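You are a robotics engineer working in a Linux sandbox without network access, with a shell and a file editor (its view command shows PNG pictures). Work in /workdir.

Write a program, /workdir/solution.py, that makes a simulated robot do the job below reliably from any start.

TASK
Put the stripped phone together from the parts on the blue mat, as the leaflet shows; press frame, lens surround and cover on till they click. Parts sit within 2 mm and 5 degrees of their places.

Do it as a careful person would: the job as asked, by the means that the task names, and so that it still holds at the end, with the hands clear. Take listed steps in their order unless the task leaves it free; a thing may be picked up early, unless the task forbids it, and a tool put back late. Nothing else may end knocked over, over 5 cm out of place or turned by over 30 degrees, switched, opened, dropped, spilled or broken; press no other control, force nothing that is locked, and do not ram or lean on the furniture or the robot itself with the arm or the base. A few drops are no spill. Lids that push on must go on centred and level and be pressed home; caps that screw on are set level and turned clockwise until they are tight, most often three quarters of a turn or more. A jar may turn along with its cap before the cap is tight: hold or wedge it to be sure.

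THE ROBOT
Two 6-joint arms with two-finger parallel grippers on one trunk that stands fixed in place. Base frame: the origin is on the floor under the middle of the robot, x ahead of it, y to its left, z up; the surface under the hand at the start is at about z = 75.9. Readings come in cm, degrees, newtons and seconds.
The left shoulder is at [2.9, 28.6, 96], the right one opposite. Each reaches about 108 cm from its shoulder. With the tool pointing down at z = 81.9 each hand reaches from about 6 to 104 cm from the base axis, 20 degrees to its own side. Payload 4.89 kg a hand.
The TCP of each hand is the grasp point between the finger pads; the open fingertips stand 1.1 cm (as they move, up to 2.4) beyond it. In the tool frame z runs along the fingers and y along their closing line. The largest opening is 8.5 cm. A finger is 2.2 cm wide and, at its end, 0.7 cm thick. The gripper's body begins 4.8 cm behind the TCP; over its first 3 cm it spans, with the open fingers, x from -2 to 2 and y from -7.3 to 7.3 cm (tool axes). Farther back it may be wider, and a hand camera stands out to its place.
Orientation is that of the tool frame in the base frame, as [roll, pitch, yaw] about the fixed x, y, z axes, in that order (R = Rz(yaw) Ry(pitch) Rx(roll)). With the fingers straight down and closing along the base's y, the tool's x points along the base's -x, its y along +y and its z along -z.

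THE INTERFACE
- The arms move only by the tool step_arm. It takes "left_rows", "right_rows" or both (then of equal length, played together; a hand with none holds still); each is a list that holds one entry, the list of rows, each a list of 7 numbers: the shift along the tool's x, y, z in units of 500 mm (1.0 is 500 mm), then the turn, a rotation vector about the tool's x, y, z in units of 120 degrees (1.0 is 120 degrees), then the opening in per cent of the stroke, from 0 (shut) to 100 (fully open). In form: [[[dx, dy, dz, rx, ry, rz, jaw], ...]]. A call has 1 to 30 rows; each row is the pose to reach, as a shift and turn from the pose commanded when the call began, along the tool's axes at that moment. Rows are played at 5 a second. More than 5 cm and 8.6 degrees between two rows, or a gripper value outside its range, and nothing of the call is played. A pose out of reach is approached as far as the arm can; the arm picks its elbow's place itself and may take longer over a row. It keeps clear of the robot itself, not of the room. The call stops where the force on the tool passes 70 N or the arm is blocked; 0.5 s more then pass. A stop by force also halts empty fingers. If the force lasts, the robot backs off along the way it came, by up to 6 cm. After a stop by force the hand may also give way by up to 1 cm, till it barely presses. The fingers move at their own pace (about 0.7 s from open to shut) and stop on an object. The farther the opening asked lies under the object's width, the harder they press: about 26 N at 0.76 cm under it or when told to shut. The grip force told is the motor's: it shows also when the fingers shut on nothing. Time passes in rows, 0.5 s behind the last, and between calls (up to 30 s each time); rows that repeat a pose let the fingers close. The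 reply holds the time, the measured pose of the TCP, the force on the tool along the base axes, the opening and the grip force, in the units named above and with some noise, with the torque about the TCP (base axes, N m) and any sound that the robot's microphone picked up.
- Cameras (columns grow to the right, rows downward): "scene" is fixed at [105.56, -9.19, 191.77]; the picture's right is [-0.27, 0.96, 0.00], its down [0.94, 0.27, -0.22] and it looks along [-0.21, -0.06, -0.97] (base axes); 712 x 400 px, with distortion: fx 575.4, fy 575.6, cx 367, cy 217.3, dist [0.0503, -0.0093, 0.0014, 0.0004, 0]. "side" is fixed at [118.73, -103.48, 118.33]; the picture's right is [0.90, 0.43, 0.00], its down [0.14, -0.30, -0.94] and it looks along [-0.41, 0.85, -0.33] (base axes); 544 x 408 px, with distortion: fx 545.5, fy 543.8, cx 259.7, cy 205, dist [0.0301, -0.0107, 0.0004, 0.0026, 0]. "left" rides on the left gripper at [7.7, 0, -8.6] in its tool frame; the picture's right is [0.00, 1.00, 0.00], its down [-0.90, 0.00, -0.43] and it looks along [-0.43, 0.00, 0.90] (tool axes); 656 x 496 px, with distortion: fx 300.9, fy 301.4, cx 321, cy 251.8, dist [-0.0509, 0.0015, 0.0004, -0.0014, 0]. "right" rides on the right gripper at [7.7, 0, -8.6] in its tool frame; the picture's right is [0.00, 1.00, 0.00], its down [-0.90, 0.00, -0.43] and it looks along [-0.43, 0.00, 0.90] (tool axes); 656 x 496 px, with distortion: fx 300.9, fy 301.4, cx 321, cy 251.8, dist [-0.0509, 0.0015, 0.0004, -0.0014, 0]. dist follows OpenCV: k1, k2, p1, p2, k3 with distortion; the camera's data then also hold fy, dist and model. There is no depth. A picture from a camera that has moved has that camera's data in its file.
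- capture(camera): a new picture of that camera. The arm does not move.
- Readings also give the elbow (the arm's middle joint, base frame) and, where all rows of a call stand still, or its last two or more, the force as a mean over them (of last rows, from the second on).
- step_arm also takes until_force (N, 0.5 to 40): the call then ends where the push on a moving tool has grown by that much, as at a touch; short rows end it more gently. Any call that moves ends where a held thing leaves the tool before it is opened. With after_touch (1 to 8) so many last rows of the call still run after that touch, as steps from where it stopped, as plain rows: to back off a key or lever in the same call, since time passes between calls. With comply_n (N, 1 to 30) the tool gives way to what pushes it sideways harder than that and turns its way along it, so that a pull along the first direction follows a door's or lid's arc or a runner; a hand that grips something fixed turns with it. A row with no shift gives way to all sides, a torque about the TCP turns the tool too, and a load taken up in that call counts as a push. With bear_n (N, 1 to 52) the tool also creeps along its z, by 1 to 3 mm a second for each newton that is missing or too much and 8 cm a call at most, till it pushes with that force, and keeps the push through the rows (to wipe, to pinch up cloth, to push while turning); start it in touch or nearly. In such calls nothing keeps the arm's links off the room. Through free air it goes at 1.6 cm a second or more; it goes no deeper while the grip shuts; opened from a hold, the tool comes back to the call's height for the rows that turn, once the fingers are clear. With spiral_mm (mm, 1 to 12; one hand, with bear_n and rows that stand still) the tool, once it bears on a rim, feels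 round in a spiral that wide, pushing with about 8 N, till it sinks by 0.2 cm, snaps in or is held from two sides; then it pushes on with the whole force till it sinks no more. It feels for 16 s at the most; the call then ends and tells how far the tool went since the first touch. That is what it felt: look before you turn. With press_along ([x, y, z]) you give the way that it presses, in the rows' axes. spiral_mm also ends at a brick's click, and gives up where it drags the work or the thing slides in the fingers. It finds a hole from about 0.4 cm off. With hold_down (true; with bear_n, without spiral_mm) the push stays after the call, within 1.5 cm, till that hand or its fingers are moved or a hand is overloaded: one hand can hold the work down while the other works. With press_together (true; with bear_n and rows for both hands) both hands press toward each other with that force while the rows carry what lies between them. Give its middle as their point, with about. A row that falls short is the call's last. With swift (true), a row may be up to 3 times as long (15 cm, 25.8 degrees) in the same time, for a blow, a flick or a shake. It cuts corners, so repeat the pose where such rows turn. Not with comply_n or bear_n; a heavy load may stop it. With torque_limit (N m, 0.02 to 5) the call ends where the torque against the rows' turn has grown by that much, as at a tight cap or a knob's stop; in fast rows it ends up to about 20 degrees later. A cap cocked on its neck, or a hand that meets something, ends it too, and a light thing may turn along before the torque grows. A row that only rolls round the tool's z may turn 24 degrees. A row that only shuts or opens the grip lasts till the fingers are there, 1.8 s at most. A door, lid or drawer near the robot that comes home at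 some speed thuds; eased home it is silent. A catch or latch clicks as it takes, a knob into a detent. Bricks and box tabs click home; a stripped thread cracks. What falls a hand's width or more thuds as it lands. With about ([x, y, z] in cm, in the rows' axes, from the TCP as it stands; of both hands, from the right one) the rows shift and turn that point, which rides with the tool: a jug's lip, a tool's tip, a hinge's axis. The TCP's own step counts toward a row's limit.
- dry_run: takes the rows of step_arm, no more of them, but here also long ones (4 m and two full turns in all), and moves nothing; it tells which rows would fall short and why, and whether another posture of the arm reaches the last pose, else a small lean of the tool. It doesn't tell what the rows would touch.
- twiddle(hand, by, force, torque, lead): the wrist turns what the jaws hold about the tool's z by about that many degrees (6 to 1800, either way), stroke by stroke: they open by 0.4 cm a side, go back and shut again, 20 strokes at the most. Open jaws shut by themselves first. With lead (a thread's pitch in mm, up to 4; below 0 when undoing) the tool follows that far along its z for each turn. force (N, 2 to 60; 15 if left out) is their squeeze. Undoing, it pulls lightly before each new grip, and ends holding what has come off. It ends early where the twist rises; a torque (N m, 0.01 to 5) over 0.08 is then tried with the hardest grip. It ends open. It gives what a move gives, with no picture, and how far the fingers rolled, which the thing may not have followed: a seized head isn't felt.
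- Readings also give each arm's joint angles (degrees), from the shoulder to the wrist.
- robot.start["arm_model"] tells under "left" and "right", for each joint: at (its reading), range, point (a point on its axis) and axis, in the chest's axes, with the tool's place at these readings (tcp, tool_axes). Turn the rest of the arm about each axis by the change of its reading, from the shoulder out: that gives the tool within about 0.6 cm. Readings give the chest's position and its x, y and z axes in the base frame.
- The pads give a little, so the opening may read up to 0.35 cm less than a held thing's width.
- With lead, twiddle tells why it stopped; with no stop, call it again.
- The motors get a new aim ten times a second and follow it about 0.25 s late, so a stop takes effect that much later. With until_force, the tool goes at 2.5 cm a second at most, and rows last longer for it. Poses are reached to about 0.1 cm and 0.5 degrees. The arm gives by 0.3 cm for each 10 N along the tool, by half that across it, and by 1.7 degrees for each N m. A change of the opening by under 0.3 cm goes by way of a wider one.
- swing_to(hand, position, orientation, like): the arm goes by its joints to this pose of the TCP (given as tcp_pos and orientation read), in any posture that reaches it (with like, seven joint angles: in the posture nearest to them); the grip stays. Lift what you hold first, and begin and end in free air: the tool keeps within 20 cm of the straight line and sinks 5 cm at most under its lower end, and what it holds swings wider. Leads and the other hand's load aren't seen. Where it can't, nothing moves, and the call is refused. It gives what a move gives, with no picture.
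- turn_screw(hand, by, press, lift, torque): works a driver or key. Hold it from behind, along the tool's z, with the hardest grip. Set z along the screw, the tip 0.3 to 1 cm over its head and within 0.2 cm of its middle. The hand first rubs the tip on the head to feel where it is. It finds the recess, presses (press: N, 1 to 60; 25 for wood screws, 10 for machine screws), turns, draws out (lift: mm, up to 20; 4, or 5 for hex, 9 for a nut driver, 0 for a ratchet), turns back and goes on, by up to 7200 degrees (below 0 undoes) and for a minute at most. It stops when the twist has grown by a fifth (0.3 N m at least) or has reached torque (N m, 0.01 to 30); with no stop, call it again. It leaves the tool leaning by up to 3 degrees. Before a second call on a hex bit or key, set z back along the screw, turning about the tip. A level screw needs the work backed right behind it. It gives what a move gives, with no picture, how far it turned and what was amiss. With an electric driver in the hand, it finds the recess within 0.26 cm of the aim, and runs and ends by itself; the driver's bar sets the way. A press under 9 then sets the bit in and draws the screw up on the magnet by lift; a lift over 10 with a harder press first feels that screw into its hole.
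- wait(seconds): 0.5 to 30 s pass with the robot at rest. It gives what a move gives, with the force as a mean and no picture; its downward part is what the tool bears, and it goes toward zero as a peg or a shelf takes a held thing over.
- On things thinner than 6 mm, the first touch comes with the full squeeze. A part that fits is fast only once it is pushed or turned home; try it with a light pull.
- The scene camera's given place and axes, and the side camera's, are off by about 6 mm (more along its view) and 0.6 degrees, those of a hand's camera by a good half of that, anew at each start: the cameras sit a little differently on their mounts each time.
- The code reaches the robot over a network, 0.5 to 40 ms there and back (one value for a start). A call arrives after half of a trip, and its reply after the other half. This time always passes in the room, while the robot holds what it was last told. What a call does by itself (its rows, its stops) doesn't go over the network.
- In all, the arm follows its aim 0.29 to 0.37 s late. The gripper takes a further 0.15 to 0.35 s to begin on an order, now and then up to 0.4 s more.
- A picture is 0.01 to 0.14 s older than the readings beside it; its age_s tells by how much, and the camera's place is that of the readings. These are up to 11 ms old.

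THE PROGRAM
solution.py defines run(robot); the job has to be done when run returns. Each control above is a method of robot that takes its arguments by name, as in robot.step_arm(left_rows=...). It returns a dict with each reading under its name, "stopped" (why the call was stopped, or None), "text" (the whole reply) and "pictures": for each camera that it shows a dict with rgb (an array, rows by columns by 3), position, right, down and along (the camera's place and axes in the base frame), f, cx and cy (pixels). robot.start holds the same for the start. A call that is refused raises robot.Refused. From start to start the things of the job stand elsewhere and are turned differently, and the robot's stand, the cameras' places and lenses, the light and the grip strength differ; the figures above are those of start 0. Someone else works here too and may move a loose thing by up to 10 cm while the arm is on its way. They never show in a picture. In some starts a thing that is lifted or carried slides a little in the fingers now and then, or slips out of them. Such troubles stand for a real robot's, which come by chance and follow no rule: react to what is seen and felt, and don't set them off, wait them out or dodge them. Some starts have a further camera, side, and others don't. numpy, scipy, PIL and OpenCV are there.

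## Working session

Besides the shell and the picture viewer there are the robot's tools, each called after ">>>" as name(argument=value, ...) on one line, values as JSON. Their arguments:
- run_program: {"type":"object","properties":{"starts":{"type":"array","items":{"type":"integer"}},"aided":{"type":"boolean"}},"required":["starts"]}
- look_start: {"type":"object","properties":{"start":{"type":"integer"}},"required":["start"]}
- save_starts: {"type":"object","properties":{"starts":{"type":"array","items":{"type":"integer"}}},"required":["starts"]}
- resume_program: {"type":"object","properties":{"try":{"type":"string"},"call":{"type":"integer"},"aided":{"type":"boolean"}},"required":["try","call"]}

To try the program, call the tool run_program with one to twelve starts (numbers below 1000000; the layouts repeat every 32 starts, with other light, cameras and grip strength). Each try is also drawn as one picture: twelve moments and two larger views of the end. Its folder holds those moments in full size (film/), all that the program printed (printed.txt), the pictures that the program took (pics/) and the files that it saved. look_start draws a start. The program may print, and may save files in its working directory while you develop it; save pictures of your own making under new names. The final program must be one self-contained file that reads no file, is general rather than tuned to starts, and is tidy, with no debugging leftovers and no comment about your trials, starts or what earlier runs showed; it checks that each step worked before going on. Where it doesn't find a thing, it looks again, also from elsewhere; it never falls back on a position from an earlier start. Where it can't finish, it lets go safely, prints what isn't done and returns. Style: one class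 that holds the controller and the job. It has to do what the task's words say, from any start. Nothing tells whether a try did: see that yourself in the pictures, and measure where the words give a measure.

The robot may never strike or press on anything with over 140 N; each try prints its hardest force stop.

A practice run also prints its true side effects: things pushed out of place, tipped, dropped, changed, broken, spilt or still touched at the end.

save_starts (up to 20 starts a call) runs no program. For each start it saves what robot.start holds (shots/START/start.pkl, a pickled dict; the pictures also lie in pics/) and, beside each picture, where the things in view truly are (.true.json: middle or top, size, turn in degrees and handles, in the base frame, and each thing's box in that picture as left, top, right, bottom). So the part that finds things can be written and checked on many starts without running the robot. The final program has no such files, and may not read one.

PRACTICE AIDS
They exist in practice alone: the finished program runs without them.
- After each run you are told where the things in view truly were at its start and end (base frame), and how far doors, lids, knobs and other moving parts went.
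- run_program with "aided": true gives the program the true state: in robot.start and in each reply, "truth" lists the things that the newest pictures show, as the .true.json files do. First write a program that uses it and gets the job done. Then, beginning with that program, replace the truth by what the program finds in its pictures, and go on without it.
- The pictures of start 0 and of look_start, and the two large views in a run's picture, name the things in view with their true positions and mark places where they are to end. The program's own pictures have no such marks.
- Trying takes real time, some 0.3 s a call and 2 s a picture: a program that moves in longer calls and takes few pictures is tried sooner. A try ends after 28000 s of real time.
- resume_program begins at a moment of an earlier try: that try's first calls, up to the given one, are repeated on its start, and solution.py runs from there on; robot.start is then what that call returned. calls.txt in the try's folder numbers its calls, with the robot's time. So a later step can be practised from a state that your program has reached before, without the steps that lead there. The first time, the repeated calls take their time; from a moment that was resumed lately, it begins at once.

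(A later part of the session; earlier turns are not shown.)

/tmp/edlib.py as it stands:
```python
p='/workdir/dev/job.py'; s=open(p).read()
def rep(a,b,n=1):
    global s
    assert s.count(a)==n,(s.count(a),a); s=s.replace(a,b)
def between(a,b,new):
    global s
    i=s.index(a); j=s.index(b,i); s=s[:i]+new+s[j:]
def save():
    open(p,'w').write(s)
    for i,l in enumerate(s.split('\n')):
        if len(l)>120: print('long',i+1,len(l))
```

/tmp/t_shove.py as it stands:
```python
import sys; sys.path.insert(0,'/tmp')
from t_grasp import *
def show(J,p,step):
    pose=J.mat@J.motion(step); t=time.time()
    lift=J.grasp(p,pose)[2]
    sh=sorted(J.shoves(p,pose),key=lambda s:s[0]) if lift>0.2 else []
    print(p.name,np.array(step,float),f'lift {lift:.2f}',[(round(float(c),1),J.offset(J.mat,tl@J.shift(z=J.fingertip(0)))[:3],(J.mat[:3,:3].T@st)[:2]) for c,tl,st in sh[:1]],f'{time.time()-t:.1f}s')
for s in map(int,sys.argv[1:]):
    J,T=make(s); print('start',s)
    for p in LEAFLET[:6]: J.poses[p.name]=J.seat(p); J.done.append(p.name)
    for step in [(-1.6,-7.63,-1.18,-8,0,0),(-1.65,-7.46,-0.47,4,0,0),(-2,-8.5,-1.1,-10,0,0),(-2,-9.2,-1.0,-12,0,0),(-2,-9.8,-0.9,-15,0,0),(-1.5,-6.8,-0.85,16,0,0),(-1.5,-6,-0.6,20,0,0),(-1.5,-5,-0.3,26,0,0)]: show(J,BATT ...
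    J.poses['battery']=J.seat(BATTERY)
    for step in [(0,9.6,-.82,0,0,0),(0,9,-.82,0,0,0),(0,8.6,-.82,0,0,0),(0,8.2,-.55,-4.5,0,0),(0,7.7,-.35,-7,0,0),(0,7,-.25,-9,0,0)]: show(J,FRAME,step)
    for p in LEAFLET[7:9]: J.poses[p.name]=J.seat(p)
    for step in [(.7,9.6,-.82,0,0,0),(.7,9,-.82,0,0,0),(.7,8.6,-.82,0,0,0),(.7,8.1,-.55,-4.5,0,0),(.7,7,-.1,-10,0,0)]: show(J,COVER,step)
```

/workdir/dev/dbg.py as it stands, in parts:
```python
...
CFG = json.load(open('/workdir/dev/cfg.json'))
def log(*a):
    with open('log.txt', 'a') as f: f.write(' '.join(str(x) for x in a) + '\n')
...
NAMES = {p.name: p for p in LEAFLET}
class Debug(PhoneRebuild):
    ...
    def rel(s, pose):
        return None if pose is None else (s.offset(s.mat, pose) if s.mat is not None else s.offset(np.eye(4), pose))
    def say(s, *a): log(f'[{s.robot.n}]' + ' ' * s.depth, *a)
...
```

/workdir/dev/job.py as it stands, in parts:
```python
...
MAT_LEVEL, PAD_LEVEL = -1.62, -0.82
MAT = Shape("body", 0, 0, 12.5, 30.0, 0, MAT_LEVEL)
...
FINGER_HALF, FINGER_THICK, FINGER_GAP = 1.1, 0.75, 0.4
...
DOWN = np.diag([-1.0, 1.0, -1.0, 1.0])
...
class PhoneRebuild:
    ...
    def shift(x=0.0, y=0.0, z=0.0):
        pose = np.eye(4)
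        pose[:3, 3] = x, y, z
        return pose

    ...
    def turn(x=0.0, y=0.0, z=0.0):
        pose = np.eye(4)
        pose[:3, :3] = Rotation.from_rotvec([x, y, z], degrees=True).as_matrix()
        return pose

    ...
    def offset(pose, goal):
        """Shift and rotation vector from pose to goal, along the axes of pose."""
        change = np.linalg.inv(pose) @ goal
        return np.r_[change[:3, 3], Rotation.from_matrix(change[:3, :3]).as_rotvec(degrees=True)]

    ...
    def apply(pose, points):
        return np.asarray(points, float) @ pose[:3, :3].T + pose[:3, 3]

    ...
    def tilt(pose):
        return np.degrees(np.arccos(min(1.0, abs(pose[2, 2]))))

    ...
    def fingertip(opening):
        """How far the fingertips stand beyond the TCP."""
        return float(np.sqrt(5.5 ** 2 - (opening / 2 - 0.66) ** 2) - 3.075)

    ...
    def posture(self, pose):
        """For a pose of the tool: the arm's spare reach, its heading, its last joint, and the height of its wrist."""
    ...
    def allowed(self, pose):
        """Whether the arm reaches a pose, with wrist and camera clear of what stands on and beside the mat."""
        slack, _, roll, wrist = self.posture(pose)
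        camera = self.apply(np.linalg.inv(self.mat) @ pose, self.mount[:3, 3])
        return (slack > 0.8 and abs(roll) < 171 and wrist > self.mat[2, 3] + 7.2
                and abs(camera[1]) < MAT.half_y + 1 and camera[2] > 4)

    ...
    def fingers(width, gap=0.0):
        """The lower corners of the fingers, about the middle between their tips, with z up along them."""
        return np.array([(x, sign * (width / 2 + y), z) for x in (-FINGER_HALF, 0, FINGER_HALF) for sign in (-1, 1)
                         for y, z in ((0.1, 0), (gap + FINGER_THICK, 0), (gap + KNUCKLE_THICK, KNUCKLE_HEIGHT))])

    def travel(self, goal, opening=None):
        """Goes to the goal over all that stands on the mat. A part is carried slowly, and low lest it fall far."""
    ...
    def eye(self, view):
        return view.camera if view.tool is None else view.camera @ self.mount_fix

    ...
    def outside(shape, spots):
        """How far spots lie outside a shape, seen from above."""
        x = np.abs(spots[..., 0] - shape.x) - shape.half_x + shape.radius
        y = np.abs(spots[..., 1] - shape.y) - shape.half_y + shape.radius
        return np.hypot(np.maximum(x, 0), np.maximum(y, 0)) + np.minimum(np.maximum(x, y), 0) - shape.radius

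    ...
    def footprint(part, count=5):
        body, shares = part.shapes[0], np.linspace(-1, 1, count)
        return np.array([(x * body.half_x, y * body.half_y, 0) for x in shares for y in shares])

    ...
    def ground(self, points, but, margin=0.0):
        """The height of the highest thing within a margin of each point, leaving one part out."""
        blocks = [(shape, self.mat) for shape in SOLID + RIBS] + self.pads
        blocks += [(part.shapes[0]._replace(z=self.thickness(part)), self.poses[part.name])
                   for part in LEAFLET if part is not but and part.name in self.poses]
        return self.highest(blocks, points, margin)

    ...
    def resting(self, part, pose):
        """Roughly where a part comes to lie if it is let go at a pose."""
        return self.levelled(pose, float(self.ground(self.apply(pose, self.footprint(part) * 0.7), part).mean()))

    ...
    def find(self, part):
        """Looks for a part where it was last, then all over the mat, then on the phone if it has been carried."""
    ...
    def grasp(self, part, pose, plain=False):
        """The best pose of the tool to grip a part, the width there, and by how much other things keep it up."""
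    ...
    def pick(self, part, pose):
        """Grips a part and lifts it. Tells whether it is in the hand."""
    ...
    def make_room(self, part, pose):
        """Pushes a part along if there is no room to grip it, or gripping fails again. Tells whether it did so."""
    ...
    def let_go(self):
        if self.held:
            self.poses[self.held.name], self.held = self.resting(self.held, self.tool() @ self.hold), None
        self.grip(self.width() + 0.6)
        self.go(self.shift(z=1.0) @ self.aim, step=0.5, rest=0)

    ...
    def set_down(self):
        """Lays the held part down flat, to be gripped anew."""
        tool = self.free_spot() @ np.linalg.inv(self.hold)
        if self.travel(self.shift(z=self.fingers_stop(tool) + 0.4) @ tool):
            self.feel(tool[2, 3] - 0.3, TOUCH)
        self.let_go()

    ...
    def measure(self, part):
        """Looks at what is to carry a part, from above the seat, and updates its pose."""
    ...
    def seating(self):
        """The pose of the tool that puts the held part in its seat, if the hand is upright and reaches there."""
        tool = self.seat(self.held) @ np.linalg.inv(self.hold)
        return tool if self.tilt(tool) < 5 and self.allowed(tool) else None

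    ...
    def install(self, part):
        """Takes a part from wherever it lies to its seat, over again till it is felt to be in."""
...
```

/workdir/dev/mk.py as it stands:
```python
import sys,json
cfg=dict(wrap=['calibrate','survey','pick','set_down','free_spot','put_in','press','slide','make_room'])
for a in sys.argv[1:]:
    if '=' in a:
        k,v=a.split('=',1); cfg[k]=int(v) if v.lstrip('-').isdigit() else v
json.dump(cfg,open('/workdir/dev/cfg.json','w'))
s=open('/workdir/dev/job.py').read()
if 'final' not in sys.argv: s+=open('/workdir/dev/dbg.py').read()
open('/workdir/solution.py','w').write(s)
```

```bash
cd /workdir; python3 - <<'E'
exec(open('/tmp/edlib.py').read())
between('''    def viewpoint(self''','''    def eye(self''','''    def leanings(self, point, twist, most):
        """Poses at a point, from upright to leaning back towards the arm, which then reaches farther."""
        heading = np.radians(self.posture(self.shift(*point) @ DOWN)[1])
        return [self.shift(*point) @ self.turn(lean * np.sin(heading), -lean * np.cos(heading)) @ self.turn(z=twist)
                for lean in range(0, most, 3)]

    def viewpoint(self, target, twist, distance):
        """A pose that shows a point ahead of the fingers, leaning only as far as the arm's reach demands."""
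        poses = [pose @ self.shift(2, 0, max(distance, 5.5 + 3.2 * np.tan(np.radians(self.tilt(pose))))) @ DOWN
                 for pose in self.leanings(target, twist, 60)]
        return next(filter(self.allowed, poses), None)

''')
between('''    def shoves(self''','''    def make_room(self''','''    def pusher(self, edge, face):
        """The pose of the shut fingertips just behind a point of an edge, to push it along the x of a face."""
        start = edge - (FINGER_THICK + FINGER_GAP) * face[:3, 0]
        twist = self.yaw(face) % 180 - 90
        for tips in self.leanings(start, twist, 31):
            tips[2, 3] += edge[2] - self.apply(tips, self.fingers(0))[:, 2].min()
            if self.allowed(tips @ self.shift(z=self.fingertip(0)) @ DOWN):
                return tips
        return None

    def shoves(self, part, pose):
        """Ways to push a part with the shut fingers, at its edge or in a large hole: cost, tool pose and stretch."""
        body = part.shapes[0]
        halves = body.half_x, body.half_y, 0
        holes = [shape for shape in part.shapes if shape.kind == "hole" and shape.half_y > 1.3]
        for way, side in zip(np.array([(1, 0, 0), (0, 1, 0), (-1, 0, 0), (0, -1, 0)]), (0, 90, 180, 270)):
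            face = self.turn(z=self.yaw(pose) + side)
            tried = sum(face[:3, 0] @ heading > 0.8 for heading in self.shoved)
            front = self.apply(pose, (way + np.outer(np.linspace(-0.85, 0.85, 9), way[[1, 0, 2]])) * halves)
            edges = [-way * halves] + [way * (hole.half_x, hole.half_y, 0) + (hole.x, hole.y, 0) for hole in holes]
            for edge in self.apply(pose, edges):
                tips, lift, cramped = self.pusher(edge, face), -0.15, np.inf
                for distance in np.arange(0.5, 8.1, 0.5) if tips is not None else ():
                    stretch = distance * face[:3, 0]
                    corners, moved = self.apply(tips, self.fingers(0)) + stretch, self.shift(*stretch) @ pose
                    lift = max(lift, (self.ground(corners, part, 0.1) - corners[:, 2]).max() + 0.04)
                    tool = self.shift(z=lift) @ tips @ self.shift(z=self.fingertip(0)) @ DOWN
                    if (lift > 0.6 * body.z or (self.ground(front + stretch, part) > front[:, 2] + 0.15).any()
                            or self.outside(MAT, self.offset(self.mat, moved)) > -2
                            or not self.allowed(self.shift(*stretch) @ tool)):
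                        break
                    just_before, cramped = cramped, self.grasp(part, moved)[2]
                    if distance > 1:
                        yield distance + 10 * tried + 50 * np.minimum((just_before, cramped), 0.5).sum(), tool, stretch

''')
save()
E
python3 /tmp/t_shove.py 6 25 | cut -c1-200
cat > dev/exp_drop.py <<'E'
part = NAMES[CFG['part'].replace('_', ' ')]
drops = json.loads(CFG['drops'])
def fetch():
    J.failed_grasps, J.shoved = [], []
    for k in range(10):
        if J.held: J.set_down()
        pose = J.find(part)
        if pose is None: continue
        J.poses[part.name] = pose
        if J.make_room(part, pose): continue
        if J.pick(part, pose) and J.seating() is not None:
            J.say('FETCHED after', k); return True
    J.say('FETCH FAILED'); return False
J.earlier = J.hold = None
J.measure(part)
for x, y, yaw in drops:
    if not fetch(): break
    goal = J.shift(z=part.rim + 0.9) @ J.seating()
    spot = J.mat @ J.shift(x, y, 0) @ J.turn(z=yaw)
    spot[2, 3] = J.resting(part, spot)[2, 3]
    top = J.ground(J.apply(spot, J.footprint(part)), part, 2.5).max()
    spot[2, 3] = max(top, J.mat[2, 3] + PAD_LEVEL + 0.3) + 0.45
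    J.travel(spot @ np.linalg.inv(J.hold))
    J.say('DROP', x, y, yaw, J.rel(spot))
    J.let_go()
else:
    J.say('INSTALLED', J.install(part))
E
cat > /tmp/drops.sh <<'E'
#!/bin/bash
grep -E "DROP|FETCH|MAKE_ROOM.*True|PICK|SET_DOWN|LOST|TEXT|locate|TRUTH $2|Trace|Error|INSTALLED|PRESS|grasp|SURVEY" /workdir/runs/$1/log.txt | sed -E 's/ +/ /g; s/np.float64//g; s/array//' | cut -c1-170
E
chmod +x /tmp/drops.sh
python3 dev/mk.py resume=/workdir/runs/021_start38/state_6.pkl exp=/workdir/dev/exp_drop.py part=battery 'drops=[[-1.6,-7.7,0],[-1.5,-6.6,0],[-2,-8.8,0],[-1.5,-7.4,0],[-1.3,-5.6,0]]'
```

```text
start 6
battery [-1.6  -7.63 -1.18 -8.    0.    0.  ] lift 1.93 [(7.7, array([ 3.83, -7.63, -1.33]), array([-6.5,  0. ]))] 1.0s
battery [-1.65 -7.46 -0.47  4.    0.    0.  ] lift 0.52 [(6.5, array([ 3.78, -7.46, -0.62]), array([-6.5,  0. ]))] 1.1s
battery [ -2.   -8.5  -1.1 -10.    0.    0. ] lift 1.42 [(9.6, array([ 3.43, -8.5 , -1.25]), array([-6.,  0.]))] 1.2s
battery [ -2.   -9.2  -1.  -12.    0.    0. ] lift 0.77 [(9.9, array([ 3.43, -9.2 , -0.78]), array([-6.,  0.]))] 1.6s
battery [ -2.   -9.8  -0.9 -15.    0.    0. ] lift 0.81 [(11.3, array([-7.43, -9.8 , -0.78]), array([2., 0.]))] 1.4s
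battery [-1.5  -6.8  -0.85 16.    0.    0.  ] lift 1.05 [(40.9, array([-6.93, -6.8 , -1.  ]), array([1.5, 0. ]))] 0.2s
battery [-1.5 -6.  -0.6 20.   0.   0. ] lift 0.64 [(11.2, array([ 3.93, -6.  , -0.75]), array([-6.5,  0. ]))] 1.2s
battery [-1.5 -5.  -0.3 26.   0.   0. ] lift 0.33 [(34.2, array([-1.5 , -8.79, -1.58]), array([0. , 1.5]))] 0.4s
inner frame [ 0.    9.6  -0.82  0.    0.    0.  ] lift 0.53 [(1.5, array([-1.  , 12.08, -0.97]), array([0. , 1.5]))] 1.6s
inner frame [ 0.    9.   -0.82  0.    0.    0.  ] lift 0.53 [(1.5, array([-1.  , 11.48, -0.97]), array([0. , 1.5]))] 2.1s
inner frame [ 0.    8.6  -0.82  0.    0.    0.  ] lift 0.77 [(2.0, array([-1.  , 11.08, -0.97]), array([0., 2.]))] 2.2s
inner frame [ 0.    8.2  -0.55 -4.5   0.    0.  ] lift 0.41 [(1.5, array([-1.  , 10.67, -0.98]), array([0. , 1.5]))] 2.5s
inner frame [ 0.    7.7  -0.35 -7.    0.    0.  ] lift 0.09 [] 0.0s
inner frame [ 0.    7.   -0.25 -9.    0.    0.  ] lift 0.00 [] 0.0s
cover [ 0.7   9.6  -0.82  0.    0.    0.  ] lift 0.75 [(1.5, array([ 6.45, 11.79, -0.78]), array([0. , 1.5]))] 2.1s
cover [ 0.7   9.   -0.82  0.    0.    0.  ] lift 0.75 [(1.5, array([ 6.45, 11.19, -0.78]), array([0. , 1.5]))] 1.9s
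cover [ 0.7   8.6  -0.82  0.    0.    0.  ] lift 1.55 [(2.0, array([ 6.45, 10.79, -0.78]), array([0., 2.]))] 1.4s
cover [ 0.7   8.1  -0.55 -4.5   0.    0.  ] lift 0.89 [(2.5, array([ 6.45, 10.27, -0.78]), array([0. , 2.5]))] 2.2s
cover [  0.7   7.   -0.1 -10.    0.    0. ] lift 0.16 [] 0.0s
start 25
battery [-1.6  -7.63 -1.18 -8.    0.    0.  ] lift 1.93 [(7.7, array([ 3.83, -7.63, -1.27]), array([-6.5,  0. ]))] 1.0s
battery [-1.65 -7.46 -0.47  4.    0.    0.  ] lift 0.52 [(6.5, array([ 3.78, -7.46, -0.56]), array([-6.5,  0. ]))] 0.8s
battery [ -2.   -8.5  -1.1 -10.    0.    0. ] lift 1.42 [(9.6, array([ 3.43, -8.5 , -1.19]), array([-6.,  0.]))] 0.9s
battery [ -2.   -9.2  -1.  -12.    0.    0. ] lift 0.77 [(9.9, array([ 3.43, -9.2 , -0.75]), array([-6.,  0.]))] 1.2s
battery [ -2.   -9.8  -0.9 -15.    0.    0. ] lift 0.81 [(12.3, array([ 3.43, -9.8 , -0.75]), array([-3.,  0.]))] 1.8s
battery [-1.5  -6.8  -0.85 16.    0.    0.  ] lift 1.05 [(51.5, array([-6.93, -6.8 , -1.  ]), array([1.5, 0. ]))] 0.3s
battery [-1.5 -6.  -0.6 20.   0.   0. ] lift 0.64 [(11.2, array([ 3.93, -6.  , -0.69]), array([-6.5,  0. ]))] 1.7s
battery [-1.5 -5.  -0.3 26.   0.   0. ] lift 0.33 [(34.2, array([-1.5 , -8.79, -1.58]), array([0. , 1.5]))] 0.3s
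inner frame [ 0.    9.6  -0.82  0.    0.    0.  ] lift 0.53 [(1.5, array([-1.  , 12.08, -0.97]), array([0. , 1.5]))] 1.4s
inner frame [ 0.    9.   -0.82  0.    0.    0.  ] lift 0.53 [(1.5, array([-1.  , 11.48, -0.97]), array([0. , 1.5]))] 1.7s
inner frame [ 0.    8.6  -0.82  0.    0.    0.  ] lift 0.77 [(2.0, array([-1.  , 11.08, -0.97]), array([0., 2.]))] 1.3s
inner frame [ 0.    8.2  -0.55 -4.5   0.    0.  ] lift 0.41 [(1.5, array([-1.  , 10.67, -0.98]), array([0. , 1.5]))] 2.1s
inner frame [ 0.    7.7  -0.35 -7.    0.    0.  ] lift 0.09 [] 0.0s
inner frame [ 0.    7.   -0.25 -9.    0.    0.  ] lift 0.00 [] 0.0s
cover [ 0.7   9.6  -0.82  0.    0.    0.  ] lift 0.75 [(1.5, array([ 6.45, 11.78, -0.78]), array([0. , 1.5]))] 1.6s
cover [ 0.7   9.   -0.82  0.    0.    0.  ] lift 0.75 [(1.5, array([ 6.45, 11.19, -0.78]), array([0. , 1.5]))] 1.7s
cover [ 0.7   8.6  -0.82  0.    0.    0.  ] lift 1.55 [(2.0, array([ 6.45, 10.78, -0.78]), array([0., 2.]))] 1.1s
cover [ 0.7   8.1  -0.55 -4.5   0.    0.  ] lift 0.89 [(2.5, array([ 6.45, 10.27, -0.78]), array([0. , 2.5]))] 1.3s
cover [  0.7   7.   -0.1 -10.    0.    0. ] lift 0.16 [] 0.0s
```

>>> resume_program(try="021_start38", call=271, aided=true)

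```text
start 38: the program ran to its end; ended at 2018 s after 844 calls; force stops 0; side effects: none; picture: runs/024_start38/film.png
truly, at the start (base frame, cm): logic board middle [85.6, 6.0, 77.5], turned -90.0 degrees; large camera middle [86.3, -1.8, 77.5], turned -90.0 degrees; small camera middle [86.3, -6.8, 77.5], turned -90.0 degrees; socket board middle [80.3, -1.8, 77.5], turned -90.0 degrees; phone loudspeaker middle [80.3, -7.3, 77.5], turned -90.0 degrees; vibration motor middle [73.3, -7.3, 77.5], turned -90.0 degrees; phone battery middle [75.3, 6.5, 77.5], turned -90.0 degrees; inner frame middle [77.8, 31.8, 77.6], turned -90.0 degrees; lens surround middle [73.3, -1.8, 77.5], turned -90.0 degrees; teal phone cover middle [79.6, 43.3, 77.4], turned -90.0 degrees; phone rebuild leaflet middle [69.2, -36.1, 89.2], turned -104.0 degrees; glue remover switch middle [92.8, -16.7, 78.7], slid to 0.0 (shut 0.0, open 0.6); phone chassis middle [77.8, 19.0, 78.2], turned -90.0 degrees; electric glue remover middle [93.3, -17.2, 77.2], turned -38.0 degrees; blue repair mat middle [77.8, 19.0, 77.1], turned -90.0 degrees; opened phone middle [96.1, -30.2, 76.6], turned -9.0 degrees
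truly, at the end (base frame, cm): logic board middle [83.5, 18.8, 78.3], turned -90.0 degrees; large camera middle [84.4, 20.8, 78.4], turned -90.0 degrees; small camera middle [82.6, 20.8, 78.4], turned -90.0 degrees; socket board middle [71.2, 18.4, 78.3], turned -90.0 degrees; phone loudspeaker middle [71.2, 21.1, 78.3], turned -90.0 degrees; vibration motor middle [71.7, 16.2, 78.3], turned -90.0 degrees; phone battery middle [76.4, 12.0, 77.5], turned -90.0 degrees; inner frame middle [77.7, 31.7, 77.6], turned -90.0 degrees; lens surround middle [73.2, -1.9, 77.5], turned -90.0 degrees; teal phone cover middle [79.5, 43.2, 77.4], turned -90.0 degrees; phone chassis middle [77.8, 18.8, 78.2], turned -90.0 degrees; blue repair mat middle [77.7, 18.9, 77.1], turned -90.0 degrees; phone rebuild leaflet middle [69.2, -36.1, 89.2], turned -104.0 degrees; solder reel middle [102.2, 25.0, 77.1], turned -90.0 degrees; screw tray middle [97.5, 35.0, 76.6], turned -86.0 degrees; tip sponge middle [107.5, 25.0, 76.6]
truly, parts that move: glue remover switch slides from 0 (shut) to 6 (open) mm: 0 at the start, 0 to 0 on the way, 0 at the end; screwdriver swivel turns from 0 (shut) to 360 (open) degrees: 0 at the start, 0 to 0 on the way, 0 at the end
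calls 1115 clock 2018.5 catches 0 real 1734s
```

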